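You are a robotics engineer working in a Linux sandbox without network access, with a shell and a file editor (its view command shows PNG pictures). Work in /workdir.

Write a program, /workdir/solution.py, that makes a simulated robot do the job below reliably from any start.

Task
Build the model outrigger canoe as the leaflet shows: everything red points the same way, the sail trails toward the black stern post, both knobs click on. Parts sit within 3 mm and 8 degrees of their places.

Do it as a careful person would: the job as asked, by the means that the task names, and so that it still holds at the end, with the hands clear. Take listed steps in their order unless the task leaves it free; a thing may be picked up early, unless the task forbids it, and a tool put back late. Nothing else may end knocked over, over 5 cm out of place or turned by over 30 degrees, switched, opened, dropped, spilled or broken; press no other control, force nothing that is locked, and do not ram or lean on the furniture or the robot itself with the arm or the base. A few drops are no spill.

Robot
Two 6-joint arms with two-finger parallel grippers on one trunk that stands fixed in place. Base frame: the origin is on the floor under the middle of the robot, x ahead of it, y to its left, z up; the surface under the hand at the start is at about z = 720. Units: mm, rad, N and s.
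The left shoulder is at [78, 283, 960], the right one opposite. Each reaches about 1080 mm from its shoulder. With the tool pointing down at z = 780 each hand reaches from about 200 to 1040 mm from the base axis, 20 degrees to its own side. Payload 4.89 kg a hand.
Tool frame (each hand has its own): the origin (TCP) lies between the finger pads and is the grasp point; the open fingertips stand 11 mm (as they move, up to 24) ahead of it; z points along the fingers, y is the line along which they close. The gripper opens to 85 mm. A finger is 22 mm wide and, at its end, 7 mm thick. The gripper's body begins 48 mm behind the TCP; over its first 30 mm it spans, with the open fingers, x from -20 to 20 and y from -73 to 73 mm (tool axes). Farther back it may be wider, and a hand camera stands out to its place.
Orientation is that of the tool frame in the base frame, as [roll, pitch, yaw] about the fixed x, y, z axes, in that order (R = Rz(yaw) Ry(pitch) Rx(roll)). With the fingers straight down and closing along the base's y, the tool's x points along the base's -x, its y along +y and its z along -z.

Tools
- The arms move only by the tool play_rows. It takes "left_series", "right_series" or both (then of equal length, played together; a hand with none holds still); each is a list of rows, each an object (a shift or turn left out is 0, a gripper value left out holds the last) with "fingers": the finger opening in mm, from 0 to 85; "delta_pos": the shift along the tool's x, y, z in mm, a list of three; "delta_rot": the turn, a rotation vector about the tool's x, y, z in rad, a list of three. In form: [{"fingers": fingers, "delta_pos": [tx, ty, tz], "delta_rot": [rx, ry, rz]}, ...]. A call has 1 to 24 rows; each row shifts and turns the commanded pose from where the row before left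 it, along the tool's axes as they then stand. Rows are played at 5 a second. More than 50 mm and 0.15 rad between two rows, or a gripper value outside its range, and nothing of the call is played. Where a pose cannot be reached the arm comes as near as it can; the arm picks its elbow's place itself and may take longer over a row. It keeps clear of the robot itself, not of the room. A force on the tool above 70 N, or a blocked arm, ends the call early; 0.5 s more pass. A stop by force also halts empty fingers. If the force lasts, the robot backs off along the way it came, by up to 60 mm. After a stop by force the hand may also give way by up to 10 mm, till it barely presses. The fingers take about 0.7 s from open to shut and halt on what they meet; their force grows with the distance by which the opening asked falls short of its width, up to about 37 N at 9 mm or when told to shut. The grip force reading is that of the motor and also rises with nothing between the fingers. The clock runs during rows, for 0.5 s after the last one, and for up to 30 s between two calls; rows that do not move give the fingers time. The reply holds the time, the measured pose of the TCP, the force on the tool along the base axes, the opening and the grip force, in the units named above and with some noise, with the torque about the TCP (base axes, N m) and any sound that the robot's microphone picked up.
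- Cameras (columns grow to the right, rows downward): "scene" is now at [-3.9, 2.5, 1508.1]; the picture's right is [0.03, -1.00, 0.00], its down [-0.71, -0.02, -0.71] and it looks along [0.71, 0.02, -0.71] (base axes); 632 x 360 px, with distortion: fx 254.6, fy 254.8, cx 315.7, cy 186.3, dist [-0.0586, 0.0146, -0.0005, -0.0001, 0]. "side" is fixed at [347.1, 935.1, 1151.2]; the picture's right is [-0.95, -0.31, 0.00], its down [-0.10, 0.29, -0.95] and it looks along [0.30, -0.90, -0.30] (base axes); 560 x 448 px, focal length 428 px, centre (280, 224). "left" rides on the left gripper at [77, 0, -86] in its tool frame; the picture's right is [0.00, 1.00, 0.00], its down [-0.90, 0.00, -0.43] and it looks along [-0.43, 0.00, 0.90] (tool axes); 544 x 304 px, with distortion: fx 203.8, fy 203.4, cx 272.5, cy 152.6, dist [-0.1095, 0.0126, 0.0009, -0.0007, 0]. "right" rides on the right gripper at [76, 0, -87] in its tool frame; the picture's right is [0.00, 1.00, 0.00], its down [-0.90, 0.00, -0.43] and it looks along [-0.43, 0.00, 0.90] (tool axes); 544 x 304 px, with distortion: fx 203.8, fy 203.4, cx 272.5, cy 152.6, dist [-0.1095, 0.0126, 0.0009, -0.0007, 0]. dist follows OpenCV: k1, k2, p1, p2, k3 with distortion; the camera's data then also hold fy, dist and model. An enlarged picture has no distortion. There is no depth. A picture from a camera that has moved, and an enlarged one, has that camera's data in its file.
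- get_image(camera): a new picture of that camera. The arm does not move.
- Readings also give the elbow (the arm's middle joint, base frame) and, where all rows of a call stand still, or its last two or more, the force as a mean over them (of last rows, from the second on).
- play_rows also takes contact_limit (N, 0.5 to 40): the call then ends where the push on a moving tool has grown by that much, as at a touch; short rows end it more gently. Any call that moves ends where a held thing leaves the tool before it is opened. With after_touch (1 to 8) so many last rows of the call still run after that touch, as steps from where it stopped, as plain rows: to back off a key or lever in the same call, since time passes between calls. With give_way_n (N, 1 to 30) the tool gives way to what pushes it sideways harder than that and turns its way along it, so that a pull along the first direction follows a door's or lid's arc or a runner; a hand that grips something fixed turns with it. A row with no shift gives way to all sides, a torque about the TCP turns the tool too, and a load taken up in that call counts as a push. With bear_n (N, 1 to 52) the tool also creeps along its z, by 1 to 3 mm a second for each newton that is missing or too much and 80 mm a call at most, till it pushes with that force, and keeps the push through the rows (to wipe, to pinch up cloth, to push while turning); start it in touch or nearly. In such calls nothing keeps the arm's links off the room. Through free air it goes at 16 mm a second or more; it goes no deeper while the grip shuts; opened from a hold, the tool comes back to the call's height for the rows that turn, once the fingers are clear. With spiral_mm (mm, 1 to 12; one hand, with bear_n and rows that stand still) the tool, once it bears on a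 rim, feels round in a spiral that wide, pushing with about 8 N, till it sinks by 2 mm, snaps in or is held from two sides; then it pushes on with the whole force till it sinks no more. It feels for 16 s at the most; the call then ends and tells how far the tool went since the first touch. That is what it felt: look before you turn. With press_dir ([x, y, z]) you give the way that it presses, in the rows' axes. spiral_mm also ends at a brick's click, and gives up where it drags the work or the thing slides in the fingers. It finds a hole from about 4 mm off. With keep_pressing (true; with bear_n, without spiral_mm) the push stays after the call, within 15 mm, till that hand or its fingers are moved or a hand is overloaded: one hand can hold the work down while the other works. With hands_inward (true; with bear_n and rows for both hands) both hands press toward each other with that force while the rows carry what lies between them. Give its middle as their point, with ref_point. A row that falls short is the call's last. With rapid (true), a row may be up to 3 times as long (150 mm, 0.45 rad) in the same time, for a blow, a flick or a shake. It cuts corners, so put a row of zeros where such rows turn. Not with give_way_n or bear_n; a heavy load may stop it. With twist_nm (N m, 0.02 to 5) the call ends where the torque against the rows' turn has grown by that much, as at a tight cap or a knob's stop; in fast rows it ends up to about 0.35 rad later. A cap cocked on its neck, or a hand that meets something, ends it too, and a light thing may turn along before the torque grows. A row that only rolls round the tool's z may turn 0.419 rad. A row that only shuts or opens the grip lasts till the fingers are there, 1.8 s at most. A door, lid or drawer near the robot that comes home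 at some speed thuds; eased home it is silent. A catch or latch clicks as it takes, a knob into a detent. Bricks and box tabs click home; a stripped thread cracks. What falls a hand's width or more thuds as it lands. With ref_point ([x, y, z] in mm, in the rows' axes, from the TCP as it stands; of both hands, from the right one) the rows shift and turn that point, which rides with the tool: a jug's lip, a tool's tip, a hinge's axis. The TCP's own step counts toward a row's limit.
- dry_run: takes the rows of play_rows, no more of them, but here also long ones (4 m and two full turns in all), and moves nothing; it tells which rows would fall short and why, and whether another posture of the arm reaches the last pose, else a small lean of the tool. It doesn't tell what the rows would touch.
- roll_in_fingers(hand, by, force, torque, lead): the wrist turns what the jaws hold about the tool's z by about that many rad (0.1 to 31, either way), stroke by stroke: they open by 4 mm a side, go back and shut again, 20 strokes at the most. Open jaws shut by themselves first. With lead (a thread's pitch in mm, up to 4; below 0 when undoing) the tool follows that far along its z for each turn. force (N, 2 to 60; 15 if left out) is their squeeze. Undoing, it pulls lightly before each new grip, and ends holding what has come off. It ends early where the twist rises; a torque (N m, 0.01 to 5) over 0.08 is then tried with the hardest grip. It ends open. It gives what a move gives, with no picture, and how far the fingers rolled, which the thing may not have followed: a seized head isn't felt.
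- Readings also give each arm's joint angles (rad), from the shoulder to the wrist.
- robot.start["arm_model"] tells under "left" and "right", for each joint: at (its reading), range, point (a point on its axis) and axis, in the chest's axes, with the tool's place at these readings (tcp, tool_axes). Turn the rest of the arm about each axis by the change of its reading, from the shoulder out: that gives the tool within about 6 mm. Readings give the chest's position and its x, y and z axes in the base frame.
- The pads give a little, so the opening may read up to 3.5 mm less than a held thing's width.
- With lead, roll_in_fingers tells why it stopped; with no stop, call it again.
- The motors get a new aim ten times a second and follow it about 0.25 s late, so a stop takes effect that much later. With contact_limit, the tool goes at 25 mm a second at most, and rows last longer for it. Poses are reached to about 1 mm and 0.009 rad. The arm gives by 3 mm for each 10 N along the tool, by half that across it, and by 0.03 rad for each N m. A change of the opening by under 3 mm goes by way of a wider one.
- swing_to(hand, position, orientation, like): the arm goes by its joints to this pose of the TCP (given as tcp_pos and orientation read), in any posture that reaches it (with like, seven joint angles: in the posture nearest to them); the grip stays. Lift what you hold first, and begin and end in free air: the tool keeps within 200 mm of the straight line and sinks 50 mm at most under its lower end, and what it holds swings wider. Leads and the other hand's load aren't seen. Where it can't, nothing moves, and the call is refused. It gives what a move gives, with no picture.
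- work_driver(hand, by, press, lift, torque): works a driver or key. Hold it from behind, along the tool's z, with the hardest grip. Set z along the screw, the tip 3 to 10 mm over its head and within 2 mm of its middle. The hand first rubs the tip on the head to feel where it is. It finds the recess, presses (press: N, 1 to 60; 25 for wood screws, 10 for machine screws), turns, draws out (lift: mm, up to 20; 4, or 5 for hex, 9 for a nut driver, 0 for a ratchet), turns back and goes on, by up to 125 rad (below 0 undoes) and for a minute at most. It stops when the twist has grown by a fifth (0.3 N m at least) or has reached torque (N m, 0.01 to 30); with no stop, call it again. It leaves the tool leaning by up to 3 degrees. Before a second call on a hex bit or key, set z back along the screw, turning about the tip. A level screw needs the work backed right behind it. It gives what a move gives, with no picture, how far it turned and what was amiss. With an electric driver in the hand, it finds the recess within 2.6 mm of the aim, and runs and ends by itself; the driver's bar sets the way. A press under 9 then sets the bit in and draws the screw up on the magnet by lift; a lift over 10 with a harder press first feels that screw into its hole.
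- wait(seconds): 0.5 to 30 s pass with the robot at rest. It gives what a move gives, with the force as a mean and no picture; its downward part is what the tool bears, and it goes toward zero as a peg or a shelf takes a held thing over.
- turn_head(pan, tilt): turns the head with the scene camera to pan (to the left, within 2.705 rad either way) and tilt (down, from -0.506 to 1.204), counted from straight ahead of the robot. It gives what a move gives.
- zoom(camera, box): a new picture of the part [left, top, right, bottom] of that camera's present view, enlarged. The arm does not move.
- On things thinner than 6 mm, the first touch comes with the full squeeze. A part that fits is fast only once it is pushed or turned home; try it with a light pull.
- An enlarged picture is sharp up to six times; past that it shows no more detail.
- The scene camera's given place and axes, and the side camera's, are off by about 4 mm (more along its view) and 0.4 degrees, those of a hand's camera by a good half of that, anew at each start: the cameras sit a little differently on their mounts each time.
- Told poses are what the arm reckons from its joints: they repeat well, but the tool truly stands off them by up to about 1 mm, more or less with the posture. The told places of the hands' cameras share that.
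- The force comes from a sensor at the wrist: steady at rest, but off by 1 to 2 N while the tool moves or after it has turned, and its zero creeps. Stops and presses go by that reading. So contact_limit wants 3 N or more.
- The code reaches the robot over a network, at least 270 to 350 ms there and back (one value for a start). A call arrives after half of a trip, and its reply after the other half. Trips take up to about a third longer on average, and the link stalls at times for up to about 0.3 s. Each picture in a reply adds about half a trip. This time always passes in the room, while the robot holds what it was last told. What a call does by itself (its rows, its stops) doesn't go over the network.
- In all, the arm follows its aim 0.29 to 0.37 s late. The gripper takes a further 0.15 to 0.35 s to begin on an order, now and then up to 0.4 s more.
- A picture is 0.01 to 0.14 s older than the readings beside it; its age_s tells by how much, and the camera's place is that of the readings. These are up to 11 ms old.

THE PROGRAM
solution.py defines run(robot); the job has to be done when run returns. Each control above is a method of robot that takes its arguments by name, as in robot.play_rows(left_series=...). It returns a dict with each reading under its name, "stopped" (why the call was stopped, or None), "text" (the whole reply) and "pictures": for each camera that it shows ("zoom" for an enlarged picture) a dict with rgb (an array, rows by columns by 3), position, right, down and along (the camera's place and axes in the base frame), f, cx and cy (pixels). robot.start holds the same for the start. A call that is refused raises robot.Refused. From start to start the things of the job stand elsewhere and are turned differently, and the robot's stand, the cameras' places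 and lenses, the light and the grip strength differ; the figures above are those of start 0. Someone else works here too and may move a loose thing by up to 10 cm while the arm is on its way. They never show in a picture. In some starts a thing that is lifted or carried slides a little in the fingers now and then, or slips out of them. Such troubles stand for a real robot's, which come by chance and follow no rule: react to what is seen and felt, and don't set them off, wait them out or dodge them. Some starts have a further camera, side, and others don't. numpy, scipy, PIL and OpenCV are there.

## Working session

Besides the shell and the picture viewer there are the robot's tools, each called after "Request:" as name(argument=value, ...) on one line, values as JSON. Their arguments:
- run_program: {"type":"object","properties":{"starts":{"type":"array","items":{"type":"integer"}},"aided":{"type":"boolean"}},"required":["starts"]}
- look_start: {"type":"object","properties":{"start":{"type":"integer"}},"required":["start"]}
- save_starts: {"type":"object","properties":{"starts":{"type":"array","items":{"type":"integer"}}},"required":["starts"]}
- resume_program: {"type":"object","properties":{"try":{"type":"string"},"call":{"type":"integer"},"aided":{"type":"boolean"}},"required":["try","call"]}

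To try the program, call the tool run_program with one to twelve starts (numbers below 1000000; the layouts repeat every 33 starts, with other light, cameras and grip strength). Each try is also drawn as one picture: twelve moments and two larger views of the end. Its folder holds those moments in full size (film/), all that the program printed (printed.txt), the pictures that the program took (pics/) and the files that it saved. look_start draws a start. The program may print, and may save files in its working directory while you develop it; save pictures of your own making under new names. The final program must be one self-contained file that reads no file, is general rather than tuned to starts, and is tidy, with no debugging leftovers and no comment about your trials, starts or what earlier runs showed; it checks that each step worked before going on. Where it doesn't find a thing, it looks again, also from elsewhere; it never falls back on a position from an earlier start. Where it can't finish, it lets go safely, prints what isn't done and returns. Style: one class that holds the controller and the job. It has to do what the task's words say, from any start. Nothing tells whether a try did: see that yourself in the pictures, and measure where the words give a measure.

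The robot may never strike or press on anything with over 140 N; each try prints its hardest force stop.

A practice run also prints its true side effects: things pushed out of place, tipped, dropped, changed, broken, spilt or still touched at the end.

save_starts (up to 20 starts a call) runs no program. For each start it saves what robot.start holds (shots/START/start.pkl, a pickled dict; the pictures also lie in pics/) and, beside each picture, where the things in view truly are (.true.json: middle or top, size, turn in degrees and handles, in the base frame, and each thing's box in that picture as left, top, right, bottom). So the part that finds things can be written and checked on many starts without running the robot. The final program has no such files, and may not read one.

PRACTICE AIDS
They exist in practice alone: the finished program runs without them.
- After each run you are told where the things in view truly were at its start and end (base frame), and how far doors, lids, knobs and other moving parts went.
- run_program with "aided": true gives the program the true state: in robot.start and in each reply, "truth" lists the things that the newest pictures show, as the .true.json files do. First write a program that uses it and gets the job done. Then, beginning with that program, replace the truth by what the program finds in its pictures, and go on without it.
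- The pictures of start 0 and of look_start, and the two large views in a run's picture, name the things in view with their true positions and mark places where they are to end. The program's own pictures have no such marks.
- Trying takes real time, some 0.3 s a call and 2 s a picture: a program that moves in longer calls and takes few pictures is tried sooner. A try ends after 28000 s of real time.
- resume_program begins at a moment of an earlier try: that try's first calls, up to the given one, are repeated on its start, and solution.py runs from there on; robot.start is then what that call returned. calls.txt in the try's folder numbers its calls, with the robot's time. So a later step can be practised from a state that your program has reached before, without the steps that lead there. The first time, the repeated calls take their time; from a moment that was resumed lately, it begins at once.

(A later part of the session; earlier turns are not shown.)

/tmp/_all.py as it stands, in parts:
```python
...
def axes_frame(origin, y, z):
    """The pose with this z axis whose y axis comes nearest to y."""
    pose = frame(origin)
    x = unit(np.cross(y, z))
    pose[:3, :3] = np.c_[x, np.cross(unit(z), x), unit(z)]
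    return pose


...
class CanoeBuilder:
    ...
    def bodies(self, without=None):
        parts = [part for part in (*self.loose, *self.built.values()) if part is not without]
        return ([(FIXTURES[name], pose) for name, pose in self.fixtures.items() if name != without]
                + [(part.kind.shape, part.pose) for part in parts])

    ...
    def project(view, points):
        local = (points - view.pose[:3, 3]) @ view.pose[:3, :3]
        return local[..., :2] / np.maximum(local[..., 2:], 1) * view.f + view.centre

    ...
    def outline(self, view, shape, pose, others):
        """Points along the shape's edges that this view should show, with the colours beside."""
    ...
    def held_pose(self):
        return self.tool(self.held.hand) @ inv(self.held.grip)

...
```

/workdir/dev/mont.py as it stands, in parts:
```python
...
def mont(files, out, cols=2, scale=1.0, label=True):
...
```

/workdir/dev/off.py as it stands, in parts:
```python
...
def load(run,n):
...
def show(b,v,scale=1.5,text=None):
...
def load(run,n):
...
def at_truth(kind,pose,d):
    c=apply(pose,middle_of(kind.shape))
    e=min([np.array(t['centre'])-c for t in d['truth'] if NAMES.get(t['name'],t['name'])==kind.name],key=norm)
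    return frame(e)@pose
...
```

View /tmp/m.png

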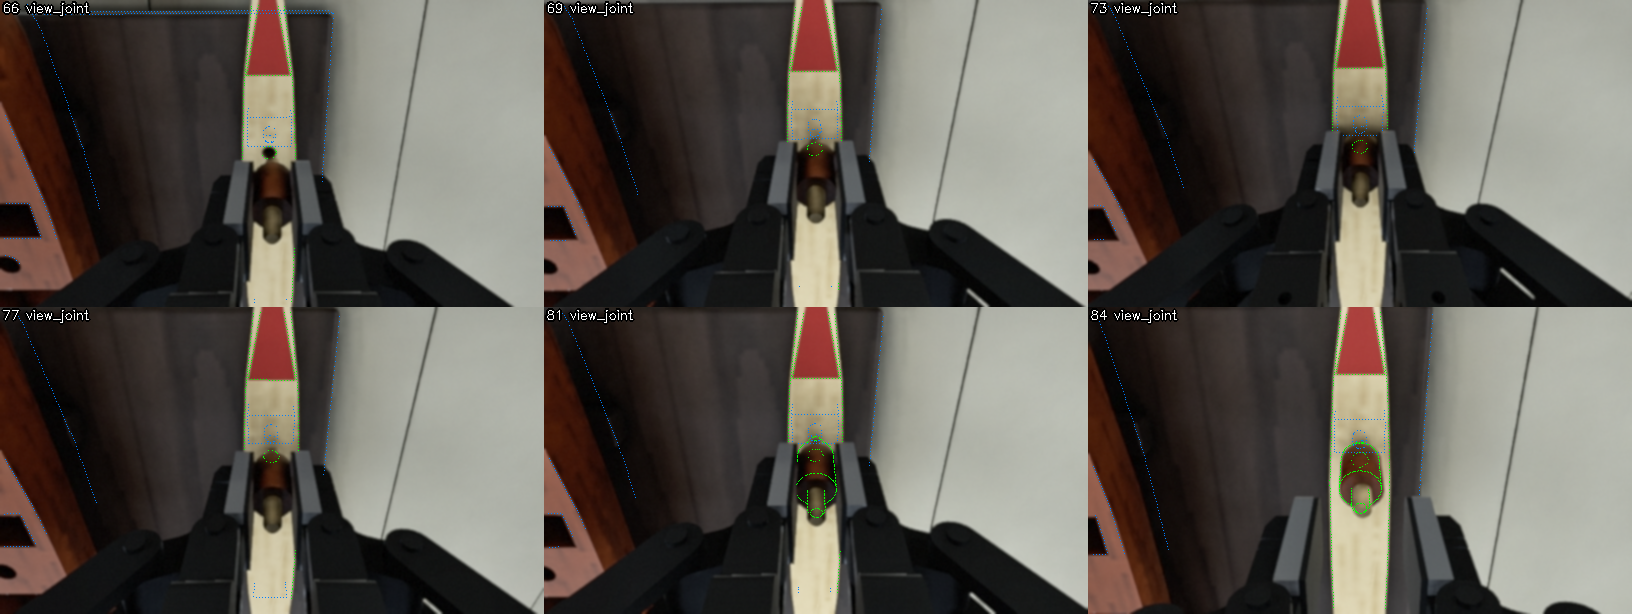

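```bash
cd /workdir && for s in 10 14; do grep -v '^    [a-z]' runs/012_start$s/log.txt | grep -v -e inspected -e grasped -e 'no sail is' | sed -e 's/ c=[0-9]*//' | cut -c1-170 | head -120 | awk '/Traceback/{exit} {print}'; echo; done; grep -A12 -e '--- 93 ' runs/012_start0/texts.txt | cut -c1-400
```

```text
[25] t=72 cpu=28 prepared missing []
table 719.6733453712346
[25 t=72] STEP 0 float
[28 t=80] PICK float right cost 1.3 None w 25 tilt 10 at [ 570.8 -429.   730.9] b 0.89 err [-1.2 -1.  -0.1]
[36 t=97]  hand [-0.1,0.0,-0.4] [0.0,0.7,-0.1]° s0.82 w 24.8 err [ 0.8 -0.3 -0.4] | hull [-0.1,0.2,-0.1] s0.60
      off [0.2,0.6,18.0] [0.0,0.8,0.1]° F [-0.1, 0.7, 0.6]
[39 t=102]  hand [0.2,0.0,-0.2] [0.0,0.8,-0.1]° s0.85 w 24.8 err [0.6 0.3 0.2] | hull [-0.4,-0.3,0.1] s0.53
      off [0.0,0.6,0.4] [0.0,0.7,0.3]° F [0.3, 0.6, 1.4]
[42 t=107]   VERIFY True [-0.7,0.6,1.3] [-0.2,0.7,0.3]° b 0.89 seen 0.96 goal-truth [-0.2  0.5 -0.3] | hull [0.0,-0.2,-0.1] s0.61
[42 t=107] STEP 1 strut
[45 t=116] PICK strut right cost 3.0 None w 15 tilt 0 at [517.3 185.3 742.6] b 0.59 err [ 0.3  0.3 -0.4]
[53 t=132]  hand [-1.1,-0.2,0.0] [-0.1,-0.2,0.0]° s0.47 w 14.9 err [ 0.2 -0.5  0. ] | hull [0.3,0.8,0.0] s0.65
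      off [-0.3,-1.1,21.4] [0.1,-0.4,-0.1]° F [0.0, -0.2, 0.5]
[56 t=138]  hand [-0.9,0.1,3.1] [0.2,5.3,0.2]° s0.59 w 14.9 err [ 0.4 -1.7 -3.3] | hull [0.1,0.2,0.0] s0.64
      off [0.8,-0.1,-3.0] [-0.2,5.1,-0.3]° F [1.5, -0.3, 1.7]
[59 t=143]   VERIFY True [0.1,0.2,-0.4] [0.4,-0.6,0.0]° b 0.64 seen 1.00 goal-truth [ 0.2 -1.1 -0.3] | hull [0.2,-0.3,0.1] s0.67
[59 t=143] STEP 2 strut
[63 t=155] PICK strut left cost 2.9 None w 15 tilt 10 at [560.1 267.3 742.6] b 0.62 err [ 1.1  0.3 -0.4]
[71 t=172]  hand [-0.6,0.0,-0.1] [0.0,0.0,0.0]° s0.39 w 14.9 err [ 0.3  0.7 -0.5] | hull [0.1,0.7,1.1] s0.63
      off [-0.9,-0.6,20.7] [0.0,-0.2,-0.2]° F [-0.0, 0.6, 0.3]
[74 t=178]  hand [0.2,-0.1,0.0] [0.0,0.0,0.0]° s0.35 w 14.9 err [ 0.8  0.6 -0.1] | hull [0.1,-0.1,1.0] s0.61
      off [0.1,-0.1,-0.7] [0.0,-0.3,-0.1]° F [0.8, 0.4, 1.1]
[77 t=183]   VERIFY True [0.6,-0.2,-0.7] [0.1,1.1,0.1]° b 0.57 seen 1.00 goal-truth [ 1.   1.1 -0.3] | hull [-0.4,0.1,0.6] s0.67
[77 t=183] STEP 3 boom
[79 t=188] PICK boom left cost 1.5 None w 14 tilt 0 at [ 564.6 -251.5  724.9] b 0.87 err [ 0.6 -0.5 -0.1]
[87 t=206]  hand [0.3,0.2,-0.6] [0.0,-0.1,0.0]° s0.76 w 13.9 err [1.1 0.2 0.3] | hull [0.7,0.0,1.0] s0.75
      off [-0.9,-0.4,30.6] [-0.1,0.3,-0.2]° F [0.2, -0.6, -0.8]
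[90 t=213]  hand [0.1,0.0,-0.3] [0.0,0.2,0.0]° s0.83 w 13.9 err [0.4 0.  0.7] | hull [-0.1,-0.3,1.0] s0.76
      off [0.3,0.2,0.1] [0.1,-0.1,0.3]° F [0.6, 0.1, 0.5]
[93 t=217]   VERIFY True [0.2,-0.1,0.3] [-0.3,0.0,0.3]° b 0.83 seen 0.98 goal-truth [ 0.3  0.3 -0.3] | hull [0.0,0.1,1.0] s0.72
[93 t=217] STEP 4 boom
[96 t=228] PICK boom right cost 1.5 None w 14 tilt 0 at [ 698.4 -301.3  724.7] b 0.89 err [-0.6 -0.3 -0.3]
[104 t=244]  hand [-0.1,0.2,-0.2] [0.0,0.4,-0.1]° s0.73 w 13.9 err [-0.4 -0.   0.2] | hull [0.5,-0.8,-0.1] s0.67
      off [-1.1,0.3,30.6] [-0.2,0.2,0.2]° F [0.6, -0.5, 0.0]
[107 t=250]  hand [0.0,0.0,-0.3] [0.0,0.2,0.0]° s0.79 w 13.9 err [ 0.2 -0.6 -0. ] | hull [-0.1,0.1,-0.2] s0.70
      off [-0.5,-0.3,0.5] [-0.5,0.2,0.2]° F [0.1, 0.5, 1.4]
[110 t=256]   VERIFY True [-0.3,-0.3,0.7] [-0.8,0.0,0.1]° b 0.70 seen 0.98 goal-truth [ 0.  -1.1 -0.3] | hull [0.0,-0.4,0.0] s0.66
[110 t=256] STEP 5 knob
[113 t=262] PICK knob right cost 1.2 None w 19 tilt 0 at [ 832.  -208.8  728.1] b 0.89 err [-1.  -0.8  0.1]
[121 t=277]  hand [-0.2,0.0,0.2] [0.0,-0.1,0.0]° s0.56 w 18.8 err [-0.  -0.6 -1.3] | hull [0.0,0.6,-0.2] s0.73
      off [-0.3,-0.8,20.7] [0.1,-0.1,-0.2]° F [-0.8, -0.3, -0.3]
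  [123] heard snap
[124 t=283]  hand [-0.1,0.0,0.1] [0.0,0.0,0.0]° s0.62 w 18.8 err [ 0.1 -0.6 -1.5] | hull [0.1,-0.2,-0.1] s0.67
      off [-0.4,0.5,-0.5] [0.2,-0.1,-0.3]° F [0.2, 0.3, 0.9]
[127 t=288]   VERIFY True [-0.5,0.1,-0.1] [0.1,0.0,0.0]° b 0.71 seen 1.00 goal-truth [-0.2 -1.  -0.8] | hull [-0.1,0.2,0.0] s0.78
[127 t=288] STEP 6 knob
[130 t=295] PICK knob right cost 1.2 None w 19 tilt 0 at [ 842.4 -438.7  728.1] b 0.89 err [-0.6 -0.7  0.1]
[138 t=310]  hand [-0.4,0.1,0.2] [0.0,-0.1,0.0]° s0.62 w 18.8 err [-0.3 -0.6 -0.7] | hull [-0.3,-0.4,-0.2] s0.73
      off [-0.2,0.9,20.3] [-0.1,0.2,-0.1]° F [0.5, -0.1, 0.2]
  [140] heard snap
[141 t=316]  hand [-0.3,0.1,0.2] [0.0,-0.1,0.0]° s0.63 w 18.8 err [ 0.1 -0.4 -1.1] | hull [-0.2,0.0,0.0] s0.66
      off [-0.1,0.4,-0.3] [0.0,0.2,-0.1]° F [-0.1, -0.2, 0.7]
[144 t=321]   VERIFY True [-0.2,0.1,-0.1] [0.0,-0.1,0.1]° b 0.68 seen 1.00 goal-truth [-0.2 -0.7 -0.8] | hull [0.2,0.0,-0.3] s0.74
[144 t=321] STEP 7 seat
[147 t=328] PICK seat right cost 1.6 None w 62 tilt 1 at [ 522.4 -151.4  724. ] b 0.88 err [ 0.4 -0.4  0. ]
[155 t=344]  hand [-0.2,0.0,0.4] [0.0,0.2,0.0]° s0.74 w 62.0 err [ 0.5 -0.5 -1.3] | hull [0.2,0.5,0.0] s0.64
      off [-1.5,-0.6,20.5] [0.2,-0.3,-0.2]° F [-0.2, 0.4, 0.5]
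[158 t=350]  hand [0.0,0.0,0.1] [0.0,0.1,-0.1]° s0.80 w 62.0 err [ 0.6 -0.  -1.5] | hull [-0.2,-0.1,0.2] s0.65
      off [-0.7,0.5,-0.9] [0.0,-0.4,0.4]° F [0.4, -0.4, 0.7]
[161 t=355]   VERIFY True [-0.5,0.4,-0.7] [0.0,-0.7,0.4]° b 0.58 seen 0.99 goal-truth [-0.1 -1.1  0.2] | hull [0.3,-0.1,0.0] s0.63
[161 t=355] STEP 8 prow board
[165 t=366] PICK prow board left cost 14.2 hand_over w 15.5 tilt 0 at [480.8 259.3 726. ] b 0.74 err [ 0.8 -0.7 -0. ]
[174 t=386]  hand [0.3,0.1,0.5] [0.1,0.4,-0.3]° s0.66 w 16.8 err [ 0.3 -1.5  0. ] | hull [0.3,-0.1,0.0] s0.63
[183 t=408]  hand [-0.4,0.0,0.6] [-0.1,0.2,0.0]° s0.67 w 75.9 err [-0.  -0.5 -0. ] | hull [-0.8,-0.7,-0.2] s0.61
      off [0.3,1.9,20.9] [-0.2,-0.1,0.2]° F [0.2, 0.3, 0.3]
[186 t=412]  hand [-0.2,0.0,0.4] [-0.1,0.2,0.0]° s0.73 w 75.9 err [ 0.4 -0.4 -0.3] | hull [0.1,0.4,-0.1] s0.60
      off [0.1,0.9,9.6] [-0.4,0.0,0.1]° F [-0.5, -0.1, -0.3]
[190 t=419]  hand [-0.5,0.2,0.6] [0.0,0.0,-0.2]° s0.71 w 75.9 err [ 0.1 -0.1 -0.7] | hull [-0.3,0.1,-0.2] s0.58
      off [0.1,0.6,0.3] [0.1,-0.2,0.3]° F [0.1, 0.1, 1.0]
[193 t=424]   VERIFY True [-0.1,0.7,-0.2] [0.0,0.0,0.3]° b 0.75 seen 0.98 goal-truth [-0.9  0.2  0.2] | hull [-0.2,-0.3,-0.1] s0.63
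[193 t=424] STEP 9 stern post
[197 t=434] PICK stern post left cost 3.4 None w 22 tilt 20 at [815.5 319.1 778.9] b 0.88 err [ 1.5  0.1 -0.1]
[205 t=450]  hand [-0.1,-0.2,-0.5] [0.2,0.2,0.1]° s0.86 w 22.1 err [1.2 0.2 0. ] | hull [1.1,1.6,0.5] s0.69
      off [-1.0,-1.5,21.9] [-0.1,-0.2,-0.4]° F [0.3, -0.0, -0.4]
[208 t=456]  hand [1.0,-0.1,-0.6] [0.2,0.6,0.1]° s0.80 w 22.1 err [ 1.8 -0.2  0.4] | hull [0.0,0.4,0.3] s0.66
      off [-0.5,-0.4,0.4] [-0.4,-0.3,0.0]° F [-0.3, 0.1, 0.2]
[211 t=460]   VERIFY True [-0.1,-0.8,0.3] [-0.4,-0.2,0.1]° b 0.89 seen 0.99 goal-truth [ 2.2 -0.8 -0.3] | hull [-0.2,0.4,0.4] s0.67
[211 t=460] STEP 10 mast
[214 t=466] PICK mast left cost 1.0 None w 10 tilt 0 at [704.1 321.7 777.2] b 0.82 err [ 1.1 -0.3  0.2]
[222 t=482]  hand [-0.4,0.2,-0.1] [-0.1,0.1,0.0]° s0.68 w 9.6 err [ 1.2 -0.8 -0.3] | hull [-0.4,-0.9,0.6] s0.70
      off [0.5,2.0,33.9] [0.1,0.0,0.3]° F [0.8, 0.6, 0.5]
[225 t=489]  hand [0.2,0.1,-0.1] [0.0,0.2,0.0]° s0.67 w 9.6 err [ 2.3 -0.6 -0.4] | hull [0.0,-0.3,0.9] s0.70
      off [0.3,1.2,0.5] [-0.1,0.1,-0.1]° F [-0.8, -0.3, -0.1]
[228 t=494]   VERIFY True [-0.1,-0.1,-0.1] [-0.1,0.0,0.1]° b 0.70 seen 0.91 goal-truth [ 0.9 -0.  -0.8] | hull [-0.3,-0.1,0.7] s0.69
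[228 t=494] STEP 11 sail
[231 t=502] PICK sail left cost 5.1 None w 18.0 tilt 39 at [870.9 345.8 856.2] b 0.93 err [-0.1  1.8  1.2]
[239 t=518]  hand [-0.1,0.1,-0.3] [0.0,-0.2,0.0]° s0.61 w 17.5 err [-8.3  1.6  1. ] | hull [-0.6,0.1,0.7] s0.67
      off [0.3,0.5,40.2] [0.4,0.1,-0.1]° F [-1.0, 0.1, 0.0]
[242 t=525]  hand [0.3,0.0,-0.2] [0.0,-0.2,0.0]° s0.64 w 17.5 err [-8.7  1.7  0.6] | hull [-0.2,-0.1,0.8] s0.64
      off [1.0,-0.5,0.6] [0.5,0.3,-0.1]° F [-0.1, -0.3, 1.6]
[245 t=530]   VERIFY False [-1.1,1.1,1.4] [0.3,-1.5,0.1]° b 0.80 seen 0.12 goal-truth [-15.5  -9.8   3. ] | hull [0.1,-0.2,1.0] s0.68
[249 t=544]   VERIFY True [0.0,-0.1,0.1] [-0.4,0.2,-1.4]° b 0.10 seen 1.00 goal-truth [-15.8 -10.1   3. ] | hull [0.3,-0.3,0.1] s0.62
[249 t=544] TROUBLE the sail is not in its place ['build', 'insert', 'verify']

[25] t=61 cpu=18 prepared missing []
table 720.3733453712346
[25 t=61] STEP 0 float
[28 t=68] PICK float right cost 0.6 None w 25 tilt 1 at [ 747.3 -353.1  731.5] b 0.92 err [-0.7 -0.1  0.5]
[36 t=86]  hand [-0.1,0.0,0.0] [0.0,0.4,-0.1]° s0.93 w 24.7 err [-0.2 -0.1  0.1] | hull [-0.2,-0.4,-0.2] s0.71
      off [0.1,0.8,17.9] [0.1,0.6,0.0]° F [0.1, -0.1, -0.6]
[39 t=92]  hand [0.2,0.0,-0.1] [0.0,0.5,-0.1]° s0.93 w 24.7 err [ 0.3 -0.   0.4] | hull [-0.1,-0.1,-0.3] s0.69
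      off [0.2,0.6,0.3] [0.1,0.5,0.2]° F [-0.2, -0.1, 0.6]
[42 t=96]   VERIFY True [0.0,0.4,0.9] [-0.2,0.7,0.1]° b 0.94 seen 0.97 goal-truth [-0.2  0.4  0.4] | hull [-0.1,0.0,-0.2] s0.74
[42 t=96] STEP 1 strut
[45 t=104] PICK strut right cost 2.9 None w 15 tilt 0 at [658.  149.9 743.3] b 0.76 err [-0.  -0.1  0.3]
[53 t=120]  hand [-0.4,0.1,0.2] [-0.1,-0.3,0.0]° s0.46 w 14.9 err [ 0.7 -0.5  0.1] | hull [0.3,0.6,-0.4] s0.71
      off [0.5,0.2,22.2] [0.3,-0.4,0.1]° F [0.2, 0.1, 0.5]
[56 t=126]  hand [0.3,0.1,0.2] [-0.1,0.2,0.0]° s0.35 w 14.9 err [ 0.6 -0.1 -0.2] | hull [0.4,0.0,-0.5] s0.70
      off [-0.3,0.1,-0.1] [-0.1,0.4,-0.1]° F [-0.0, -0.3, 1.1]
[59 t=131]   VERIFY True [0.1,-0.3,-0.4] [-0.3,0.6,-0.2]° b 0.66 seen 1.00 goal-truth [0.3 0.4 0.4] | hull [-0.9,-0.3,-0.5] s0.74
[59 t=131] STEP 2 strut
[63 t=145] PICK strut left cost 7.7 None w 15 tilt 60 at [593.3 270.3 727.7] b 0.65 err [ 0.3 -0.7  0.7]
[71 t=163]  hand [-0.2,0.0,0.4] [0.1,-0.1,-0.2]° s0.54 w 14.4 err [ 0.5 -0.3  0.2] | hull [0.7,1.2,0.1] s0.58
      off [-1.0,-1.2,22.8] [-0.4,-0.2,0.2]° F [0.3, 0.5, 0.7]
[74 t=169]  hand [-1.3,0.0,0.7] [0.2,2.8,-0.5]° s0.57 w 14.4 err [-0.2 -1.6 -0.6] | hull [0.1,-0.2,0.0] s0.54
      off [1.2,0.2,-1.0] [-0.3,2.3,0.6]° F [0.4, -0.3, 1.4]
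[77 t=174]   VERIFY True [-0.1,0.4,-0.9] [0.2,0.4,0.0]° b 0.74 seen 0.94 goal-truth [-0.3 -0.4  0.4] | hull [0.1,0.2,0.2] s0.61
[77 t=174] STEP 3 boom
[81 t=186] PICK boom right cost 1.8 None w 14 tilt 0 at [ 869.3 -270.1  725.3] b 0.91 err [ 0.3 -0.1  0.3]
[89 t=203]  hand [0.2,0.0,0.0] [0.0,0.3,-0.3]° s0.83 w 13.9 err [-0.4  0.1 -0.4] | hull [-0.5,-0.4,-0.9] s0.74
      off [1.0,-0.3,31.1] [-0.4,0.1,0.2]° F [-0.0, -0.4, 0.6]
[92 t=209]  hand [0.1,0.0,0.0] [0.0,0.4,0.0]° s0.81 w 13.9 err [-0.6  0.  -0. ] | hull [0.4,-0.1,-0.9] s0.73
      off [-0.3,-0.4,0.5] [-0.4,0.1,0.2]° F [-0.6, 0.5, 1.5]
[95 t=214]   VERIFY True [-0.2,-0.4,0.5] [-0.5,0.0,0.2]° b 0.90 seen 0.96 goal-truth [-0.3 -0.   0.4] | hull [-0.3,-0.1,-0.8] s0.72
[95 t=214] STEP 4 boom
[98 t=221] PICK boom right cost 2.2 None w 14 tilt 0 at [ 812.7 -209.4  725. ] b 0.91 err [-0.3 -0.4 -0. ]
[106 t=237]  hand [0.3,0.0,1.1] [0.0,0.7,-0.2]° s0.81 w 13.9 err [-0.1  0.1  1. ] | hull [-0.2,-0.6,-0.3] s0.73
      off [0.1,0.2,29.9] [-0.7,-0.1,0.4]° F [-0.3, 0.0, 0.2]
[109 t=244]  hand [-0.1,0.0,0.3] [0.0,0.5,-0.1]° s0.83 w 13.9 err [-0.4  0.1  0.6] | hull [0.1,-0.1,-0.3] s0.75
      off [0.0,0.0,0.5] [-0.6,-0.1,0.2]° F [-0.0, -0.4, 1.5]
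[112 t=249]   VERIFY True [0.0,0.2,0.0] [-0.7,0.0,0.1]° b 0.90 seen 0.96 goal-truth [-0.3  0.1  0.4] | hull [0.1,0.1,-0.6] s0.74
[112 t=249] STEP 5 knob
[115 t=256] PICK knob right cost 2.5 None w 19 tilt 10 at [ 651.8 -422.4  728.7] b 0.87 err [-1.2  0.6  0.7]
[123 t=273]  hand [-0.5,-0.2,0.2] [0.0,0.0,0.0]° s0.59 w 18.7 err [-0.8 -0.3 -0.3] | hull [0.4,0.1,-0.4] s0.73
      off [0.2,0.5,20.2] [0.0,0.1,0.1]° F [0.2, -0.2, 0.5]
  [125] heard snap
[126 t=278]  hand [-0.2,0.0,-0.2] [0.0,0.0,0.0]° s0.65 w 18.7 err [ 0.3 -0.3 -0.3] | hull [-0.1,0.4,-0.3] s0.71
      off [0.4,0.2,0.1] [0.2,0.1,0.2]° F [0.1, 0.1, 0.6]
[129 t=283]   VERIFY True [0.1,0.2,0.0] [0.0,0.2,0.0]° b 0.81 seen 1.00 goal-truth [-0.1  0.1 -0.1] | hull [-0.1,-0.2,-0.4] s0.74
[129 t=283] STEP 6 knob
[132 t=290] PICK knob right cost 2.0 None w 19 tilt 10 at [ 974.6 -357.7  728.8] b 0.93 err [-0.4  0.3  0.8]
[140 t=306]  hand [-0.3,0.1,0.0] [0.0,-0.1,0.0]° s0.54 w 18.7 err [-0.1 -0.1  0.8] | hull [-0.1,-0.3,0.0] s0.76
      off [0.3,0.9,21.0] [0.1,-0.2,0.1]° F [-0.4, -0.2, 0.3]
  [142] heard snap
[143 t=312]  hand [-0.1,-0.1,0.2] [0.0,-0.1,0.0]° s0.67 w 18.7 err [-0.1  0.  -0.4] | hull [0.0,-0.2,-0.4] s0.72
      off [0.1,0.1,0.1] [0.2,-0.2,0.1]° F [0.1, -0.5, 0.4]
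[146 t=317]   VERIFY True [0.1,0.1,0.1] [0.0,-0.1,0.1]° b 0.75 seen 1.00 goal-truth [-0.5  0.2 -0.1] | hull [-0.1,-0.3,-0.5] s0.72
[146 t=317] STEP 7 seat
[149 t=323] PICK seat right cost 6.6 None w 62 tilt 20 at [1040.7 -282.5  724.5] b 0.79 err [-0.3  0.5  0.5]
[157 t=340]  hand [-0.7,0.0,0.7] [0.0,0.5,0.1]° s0.77 w 61.9 err [ 0.2 -0.   0.2] | hull [0.4,1.2,-0.4] s0.71
      off [-1.1,-0.2,20.7] [0.1,-0.4,-0.2]° F [-0.3, -0.2, 0.2]
[160 t=345]  hand [-0.1,0.0,0.4] [-0.1,0.5,0.1]° s0.84 w 61.9 err [-0.4  0.5 -1. ] | hull [0.0,-0.4,-0.2] s0.72
      off [-0.7,0.6,-0.7] [0.1,-0.3,-0.2]° F [0.1, -0.3, 1.0]
[163 t=350]   VERIFY True [-0.2,0.5,-0.7] [0.0,-0.4,0.3]° b 0.90 seen 0.98 goal-truth [-0.9 -0.5  0.9] | hull [0.3,0.1,-0.5] s0.71
[163 t=350] STEP 8 prow board
[167 t=364] PICK prow board left cost 18.9 None w 12.0 tilt 18 at [869.1 294.1 734.6] b 0.69 err [0.1 0.1 0.6]
[175 t=380]  hand [-0.1,-0.4,-0.1] [-0.2,-0.1,0.6]° s0.54 w 12.5 err [ 0.1 -0.   0. ] | hull [-0.8,-0.3,0.7] s0.66
      off [1.3,0.7,21.5] [0.4,0.0,-0.6]° F [0.6, 0.1, 0.4]
[178 t=387]  hand [0.0,-0.1,0.1] [0.0,0.1,0.1]° s0.54 w 12.5 err [ 0.5 -0.2  0.4] | hull [0.5,-0.6,0.1] s0.67
      off [0.1,0.5,-0.7] [0.0,-0.3,0.1]° F [-0.0, 0.3, 0.8]
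[181 t=392]   VERIFY True [0.0,-0.1,0.3] [-0.3,-0.2,0.4]° b 0.77 seen 1.00 goal-truth [-0.3  0.2  0.9] | hull [-0.3,-0.3,0.1] s0.78
[181 t=392] STEP 9 stern post
[184 t=399] PICK stern post left cost 3.3 None w 22 tilt 10 at [746.  343.9 779.4] b 0.82 err [ 0.  -0.1  0.4]
[192 t=415]  hand [-0.2,0.2,0.3] [0.0,-0.1,0.3]° s0.83 w 22.1 err [ 0.3 -0.3  0.1] | hull [0.5,-0.1,0.0] s0.71
      off [-0.2,-0.3,21.7] [0.1,0.3,-0.5]° F [-0.3, 0.4, -0.1]
[195 t=421]  hand [0.7,-0.4,-0.1] [0.3,0.4,0.2]° s0.74 w 22.1 err [ 0.3 -0.1 -0.1] | hull [0.0,-0.4,-0.3] s0.66
      off [-0.2,0.0,-0.2] [-0.3,0.0,-0.2]° F [0.2, 0.1, 2.2]
[198 t=426]   VERIFY True [0.5,-0.2,-0.4] [-0.1,0.0,-0.5]° b 0.82 seen 0.99 goal-truth [0.  1.  0.4] | hull [-0.3,0.0,-0.2] s0.68
[198 t=426] STEP 10 mast
[201 t=432] PICK mast left cost 1.4 None w 10 tilt 10 at [636.1 358.8 777.9] b 1.02 err [ 0.1 -0.2  0.9]
[209 t=448]  hand [-0.3,0.3,-0.1] [-0.2,-0.1,0.1]° s0.77 w 10.1 err [0.2 0.  1.1] | hull [-0.2,0.5,0.1] s0.79
      off [0.2,0.0,34.2] [0.1,0.0,0.2]° F [-0.1, -0.2, 0.3]
[212 t=456]  hand [0.1,0.1,-0.2] [-0.1,0.2,0.0]° s0.76 w 10.1 err [ 0.6 -0.4  0.2] | hull [0.1,0.1,0.0] s0.70
      off [0.4,1.3,1.3] [0.1,0.1,0.2]° F [-0.3, 0.8, 0.4]
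[215 t=461]   VERIFY True [-0.2,0.1,0.0] [-0.2,0.1,0.0]° b 0.90 seen 0.90 goal-truth [ 0.1  0.  -0.1] | hull [0.0,-0.3,0.0] s0.74
[215 t=461] STEP 11 sail
[218 t=469] PICK sail left cost 4.9 None w 18.0 tilt 38 at [805.5 365.6 856.9] b 0.88 err [-0.5  3.6  1.9]
[226 t=486]  hand [1.0,0.2,0.2] [0.0,-0.1,0.0]° s0.40 w 17.5 err [-9.6  2.6  0. ] | hull [-0.1,-0.3,-0.2] s0.69
      off [-0.2,-0.2,40.3] [0.2,0.2,-0.4]° F [0.8, -0.6, 0.2]
[229 t=494]  hand [0.1,0.0,-0.2] [-0.1,-0.2,0.2]° s0.61 w 17.5 err [-10.1   2.    0.8] | hull [0.2,-0.1,0.1] s0.72
      off [0.8,-1.0,0.7] [0.6,0.4,-0.5]° F [-0.0, -0.3, 1.8]
[232 t=499]   VERIFY False [-1.5,1.8,1.4] [0.0,-1.3,-0.7]° b 0.73 seen 0.10 goal-truth [-20.3 -11.4   4.7] | hull [0.0,-0.1,0.0] s0.74
[234 t=506]   VERIFY True [0.1,0.4,-0.4] [0.1,-0.2,-2.4]° b 0.04 seen 1.00 goal-truth [-20.  -12.    4.7] | hull [0.6,0.3,-0.1] s0.77
[234 t=506] TROUBLE the sail is not in its place ['build', 'insert', 'verify']

--- 93 play_rows {} 
time_s: 229.8
left_tcp_pos: [915.4, 264.1, 981.7]
left_orientation: [-2.674, -0.979, -1.623]
left_contact_force: [-0.7, 1.4, 0.4]
left_ft_torque: [-0.05, -0.02, -0.04]
left_grip_width: 0.0
left_gripper_force: 26.2
left_joint angles: [-0.216, 0.824, 0.0, 1.253, 2.522, 0.585, 1.798]
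left_elbow: [366.0, 480.0, 1249.0]
right_tcp_pos: [499.1, -599.6, 989.9]
right_orientation: [3.139, 0.0, 0.466]
right_contact_force: [-1.1, -2.3, 0.7]
```

```bash
cd /workdir && cat > /tmp/a.py <<'E'
exec(open('/workdir/dev/off.py').read())
ims=[]
for run,ns in (('012_start3',[275,283,286,289]),('012_start10',[231,239,245,249]),('012_start14',[218,226,232,234])):
    for n in ns:
        b,v,d=load(run,n)
        if b.held:
            g=b.held.grip; print(run,n,'grip y',g[:3,1],'z',g[:3,2],'pos',g[:3,3])
            b.loose.append(SimpleNamespace(kind=b.held.kind,pose=b.held_pose(),belief=1))
        print([t for t in d['truth'] if t['name']=='sail'])
        ims.append(show(b,v,0.85,f'{run} {n}'))
mont(ims,4)
E
python3 /tmp/a.py; cat dev/mont.py
```

```text
[{'name': 'sail', 'centre': [905.0, 338.0, 855.0], 'size': [97.0, 18.0, 229.0], 'yaw': -90.0, 'tilt': 2, 'foot_top_z': [739.0, 971.0]}]
012_start3 283 grip y [-0. -1.  0.] z [ 0.5   0.   -0.87] pos [ -6.04  -0.   211.62]
[{'name': 'sail', 'centre': [837.0, 30.0, 991.0], 'size': [97.0, 18.0, 229.0], 'yaw': -92.0, 'tilt': 1, 'foot_top_z': [876.0, 1106.0]}]
012_start3 286 grip y [ 0.01 -1.    0.  ] z [ 0.5   0.01 -0.86] pos [ -5.57  -0.36 211.78]
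[{'name': 'sail', 'centre': [835.0, 31.0, 952.0], 'size': [97.0, 18.0, 229.0], 'yaw': -91.0, 'tilt': 0, 'foot_top_z': [837.0, 1066.0]}]
[{'name': 'sail', 'centre': [835.0, 45.0, 948.0], 'size': [97.0, 18.0, 229.0], 'yaw': -91.0, 'tilt': 5, 'foot_top_z': [830.0, 1066.0]}]
[{'name': 'sail', 'centre': [871.0, 344.0, 855.0], 'size': [97.0, 18.0, 229.0], 'yaw': -83.0, 'tilt': 2, 'foot_top_z': [739.0, 971.0]}]
012_start10 239 grip y [-0.71 -0.71 -0.  ] z [-0.45  0.45 -0.77] pos [ 6.75 -6.75 29.5 ]
[{'name': 'sail', 'centre': [744.0, -18.0, 991.0], 'size': [97.0, 18.0, 229.0], 'yaw': -104.0, 'tilt': 1, 'foot_top_z': [876.0, 1106.0]}]
[{'name': 'sail', 'centre': [751.0, -6.0, 948.0], 'size': [97.0, 18.0, 229.0], 'yaw': -103.0, 'tilt': 5, 'foot_top_z': [829.0, 1066.0]}]
[{'name': 'sail', 'centre': [751.0, -6.0, 948.0], 'size': [97.0, 18.0, 229.0], 'yaw': -103.0, 'tilt': 5, 'foot_top_z': [829.0, 1066.0]}]
[{'name': 'sail', 'centre': [806.0, 362.0, 855.0], 'size': [97.0, 18.0, 229.0], 'yaw': -90.0, 'tilt': 2, 'foot_top_z': [739.0, 971.0]}]
012_start14 226 grip y [-0.71 -0.71 -0.  ] z [-0.45  0.45 -0.77] pos [ 6.43 -6.43 29.37]
[{'name': 'sail', 'centre': [844.0, 31.0, 992.0], 'size': [97.0, 18.0, 229.0], 'yaw': -106.0, 'tilt': 2, 'foot_top_z': [876.0, 1108.0]}]
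[{'name': 'sail', 'centre': [855.0, 45.0, 947.0], 'size': [97.0, 18.0, 229.0], 'yaw': -104.0, 'tilt': 6, 'foot_top_z': [828.0, 1066.0]}]
[{'name': 'sail', 'centre': [855.0, 45.0, 947.0], 'size': [97.0, 18.0, 229.0], 'yaw': -104.0, 'tilt': 6, 'foot_top_z': [828.0, 1066.0]}]
import sys, cv2, numpy as np
def mont(files, out, cols=2, scale=1.0, label=True):
    ims=[]
    for f in files:
        im=cv2.imread(f) if isinstance(f,str) else f
        if scale!=1: im=cv2.resize(im,None,fx=scale,fy=scale,interpolation=cv2.INTER_CUBIC if scale>1 else cv2.INTER_AREA)
        if label and isinstance(f,str):
            p=f.split('/')
            t=p[-3][:14]+'/'+p[-1][:-4] if len(p)>2 else f
            cv2.putText(im,t,(3,12),0,0.4,(0,0,0),3); cv2.putText(im,t,(3,12),0,0.4,(0,255,255),1)
        ims.append(im)
    h=max(i.shape[0] for i in ims); w=max(i.shape[1] for i in ims)
    rows=(len(ims)+cols-1)//cols
    M=np.zeros((rows*h,cols*w,3),np.uint8)
    for k,i in enumerate(ims):
        M[k//cols*h:k//cols*h+i.shape[0],k%cols*w:k%cols*w+i.shape[1]]=i
    cv2.imwrite(out,M)
if __name__=="__main__":
    mont(sys.argv[4:],sys.argv[1],int(sys.argv[2]),float(sys.argv[3]))Traceback (most recent call last):
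  File "/tmp/a.py", line 11, in <module>
    mont(ims,4)
    ~~~~^^^^^^^
  File "/workdir/dev/mont.py", line 17, in mont
    cv2.imwrite(out,M)
    ~~~~~~~~~~~^^^^^^^
cv2.error: OpenCV(4.12.0) :-1: error: (-5:Bad argument) in function 'imwrite'
> Overload resolution failed:
>  - Expected 'filename' to be a str or path-like object
>  - Expected 'filename' to be a str or path-like object
```

View /tmp/m.png

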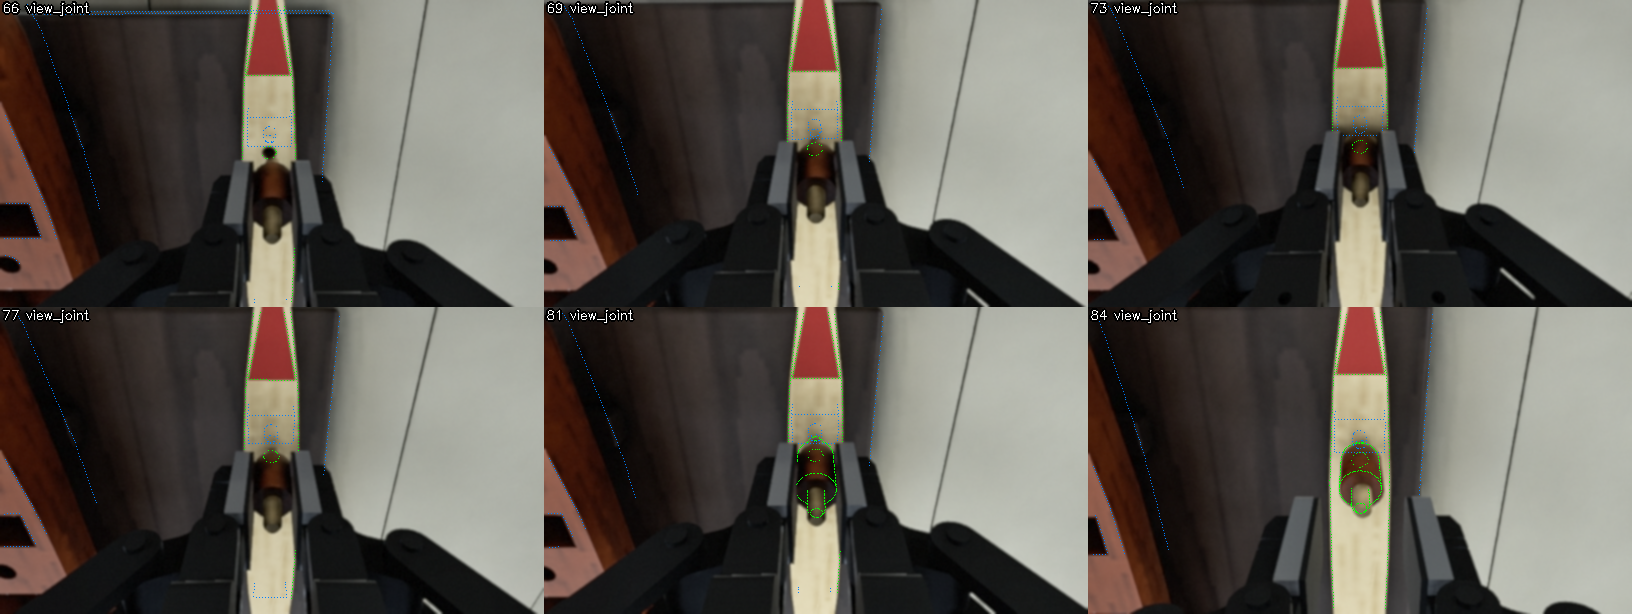

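```bash
cd /workdir && sed -i "s/mont(ims,4)/mont(ims,'\/tmp\/m.png',4)/" /tmp/a.py && python3 /tmp/a.py >/dev/null
```

```text
(no output)
```

View /tmp/m.png

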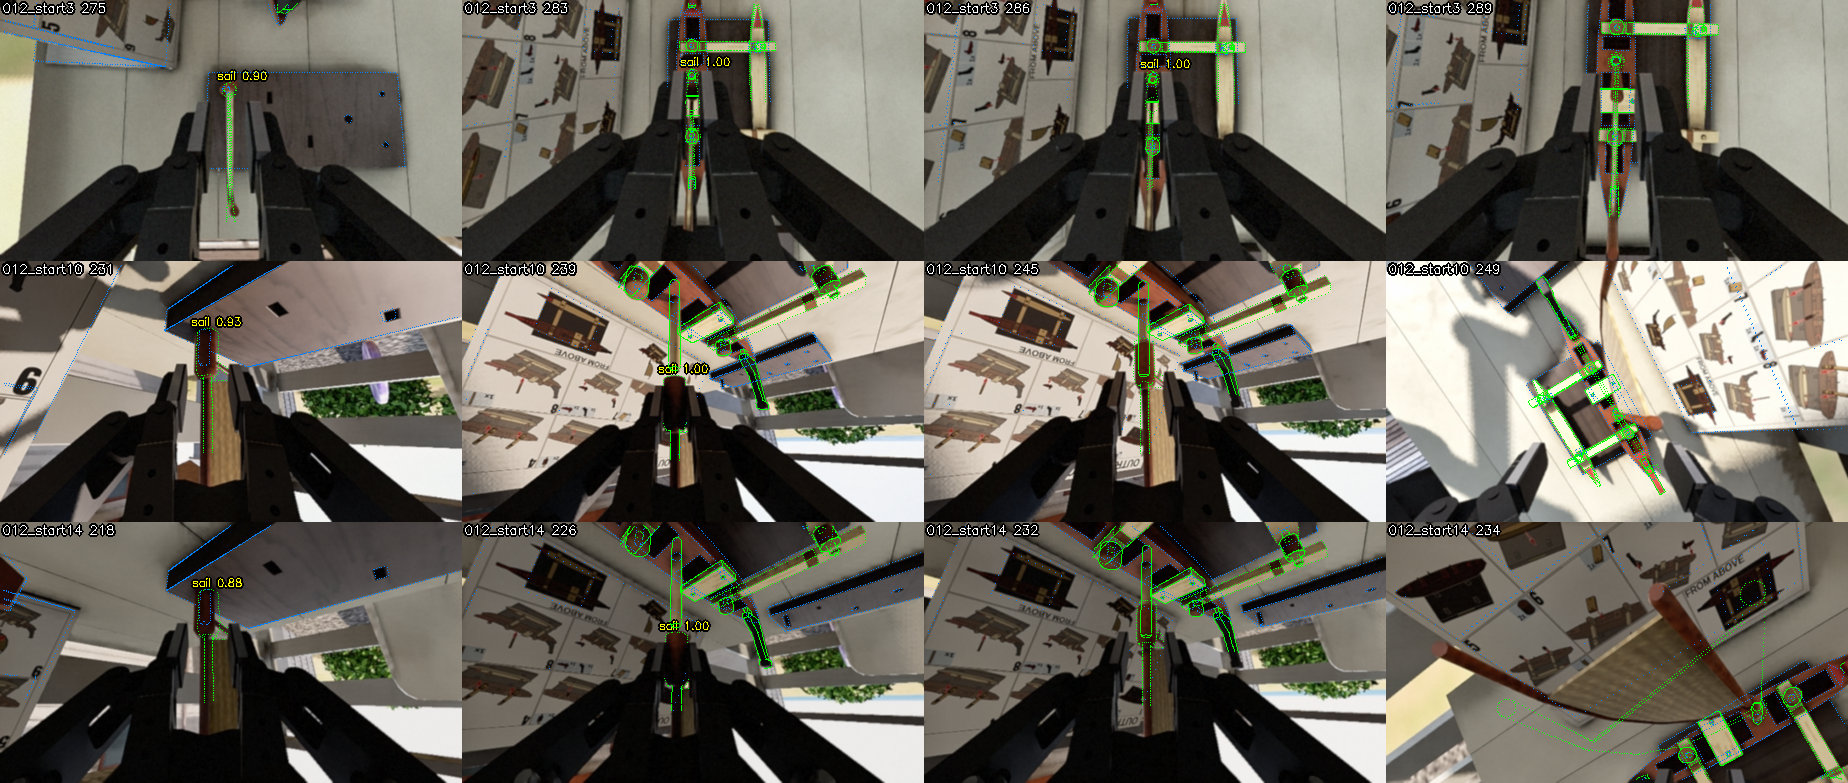

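```bash
cd /workdir && cat dev/tune.py; cat > /tmp/a.py <<'E'
exec(open('/workdir/dev/off.py').read())
ims=[]
for run,ns in (('012_start0',[66,69]),('012_start3',[84,87,102]),('012_start10',[53,56,71]),('012_start14',[53,71])):
    for n in ns:
        b,v,d=load(run,n)
        P=b.held_pose(); P=axes_frame(P[:3,3],P[:3,1],Z*np.sign(P[2,2])); P=at_truth(b.held.kind,P,d)
        c=b.project(v,P[:3,3]); k=4
        im=cv2.resize((np.clip(v.level*1.3,0,1)[:,:,::-1]**.55*255).astype(np.uint8),None,fx=k,fy=k,interpolation=cv2.INTER_CUBIC)
        px=np.rint((b.outline(v,b.held.kind.shape,P,b.bodies())[1]+.5)*k-.5).astype(int); im[px[:,1],px[:,0]]=(0,255,0)
        x,y=(c*k).astype(int); ims.append(im[max(y-190,0):y+250,x-130:x+130])
mont(ims,'/tmp/m.png',5)
for run,n in (('012_start3',289),('012_start10',245),('012_start14',232)):
    print([t for t in load(run,n)[2]['truth'] if t['name']=='mast'])
E
python3 /tmp/a.py
```

```text
"close-ups of each kind with true poses, for tuning the models"
exec(open('/workdir/dev/off.py').read())
def cases(name,runs):
    out=[]
    for run in runs:
        last=None
        for n in views(run):
            d=pickle.load(open(glob.glob(f'/workdir/runs/{run}')[0]+f'/v/{n:03d}.pkl','rb'))
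            if d['camera']=='scene' or not any(NAMES.get(t['name'],t['name'])==name for t in d['truth']): continue
            w=d['world']; held=w['held'] and w['held']['kind']==name
            if held and last==len(w['built']): continue
            if held: last=len(w['built'])
            b,v,d=load(run,n)
            parts=[p for p in (*b.loose,*b.built.values()) if p.kind.name==name]+([SimpleNamespace(kind=KINDS[name],pose=b.held_pose())] if held else [])
            for p in parts:
                P=at_truth(p.kind,p.pose,d)
                if norm((P-p.pose)[:3,3])>8: continue
                px=b.project(v,apply(P,corners_of(p.kind.shape))); sc=v.f/norm(P[:3,3]-v.pose[:3,3])
                if sc>1.2 and (px>0).all() and (px<v.size).all():
                    out.append((f'{run[:3]}/{run.split("start")[1]}/{n}'+('h' if held and p is parts[-1] else ''),b,v,P,b.bodies(p)+([(b.held.kind.shape,b.held_pose())] if b.held and not(held and p is parts[-1]) else []),sc))
    return out
def score(C,shape,spread=(2,2,2,.01,.01,.02),verbose=False):
    R=[]
    for tag,b,v,P,others,sc in C:
        f=b.fit([v],shape,P,spread,others); c=apply(P,middle_of(shape)); e=apply(f.pose,middle_of(shape))-c; r=unit(c-v.pose[:3,3])
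        if f.count>30: R.append((f.support,e@r,norm(e-r*(e@r))))
        if verbose: print('   ',tag,'sc %.1f sup %.2f n %d'%(sc,f.support,f.count),'depth %.1f'%(e@r),e)
    R=np.array(R); return 'n %d sup %.3f depth %.2f±%.2f lat %.2f'%(len(R),R[:,0].mean(),R[:,1].mean(),R[:,1].std(),R[:,2].mean())
[{'name': 'mast', 'centre': [835.0, -5.0, 817.0], 'size': [10.0, 10.0, 105.0], 'yaw': -121.0, 'tilt': 3, 'foot_top_z': [764.0, 869.0]}]
[{'name': 'mast', 'centre': [737.0, -54.0, 817.0], 'size': [10.0, 10.0, 105.0], 'yaw': -119.0, 'tilt': 3, 'foot_top_z': [764.0, 869.0]}]
[{'name': 'mast', 'centre': [837.0, -4.0, 817.0], 'size': [10.0, 10.0, 105.0], 'yaw': -135.0, 'tilt': 4, 'foot_top_z': [764.0, 869.0]}]
```

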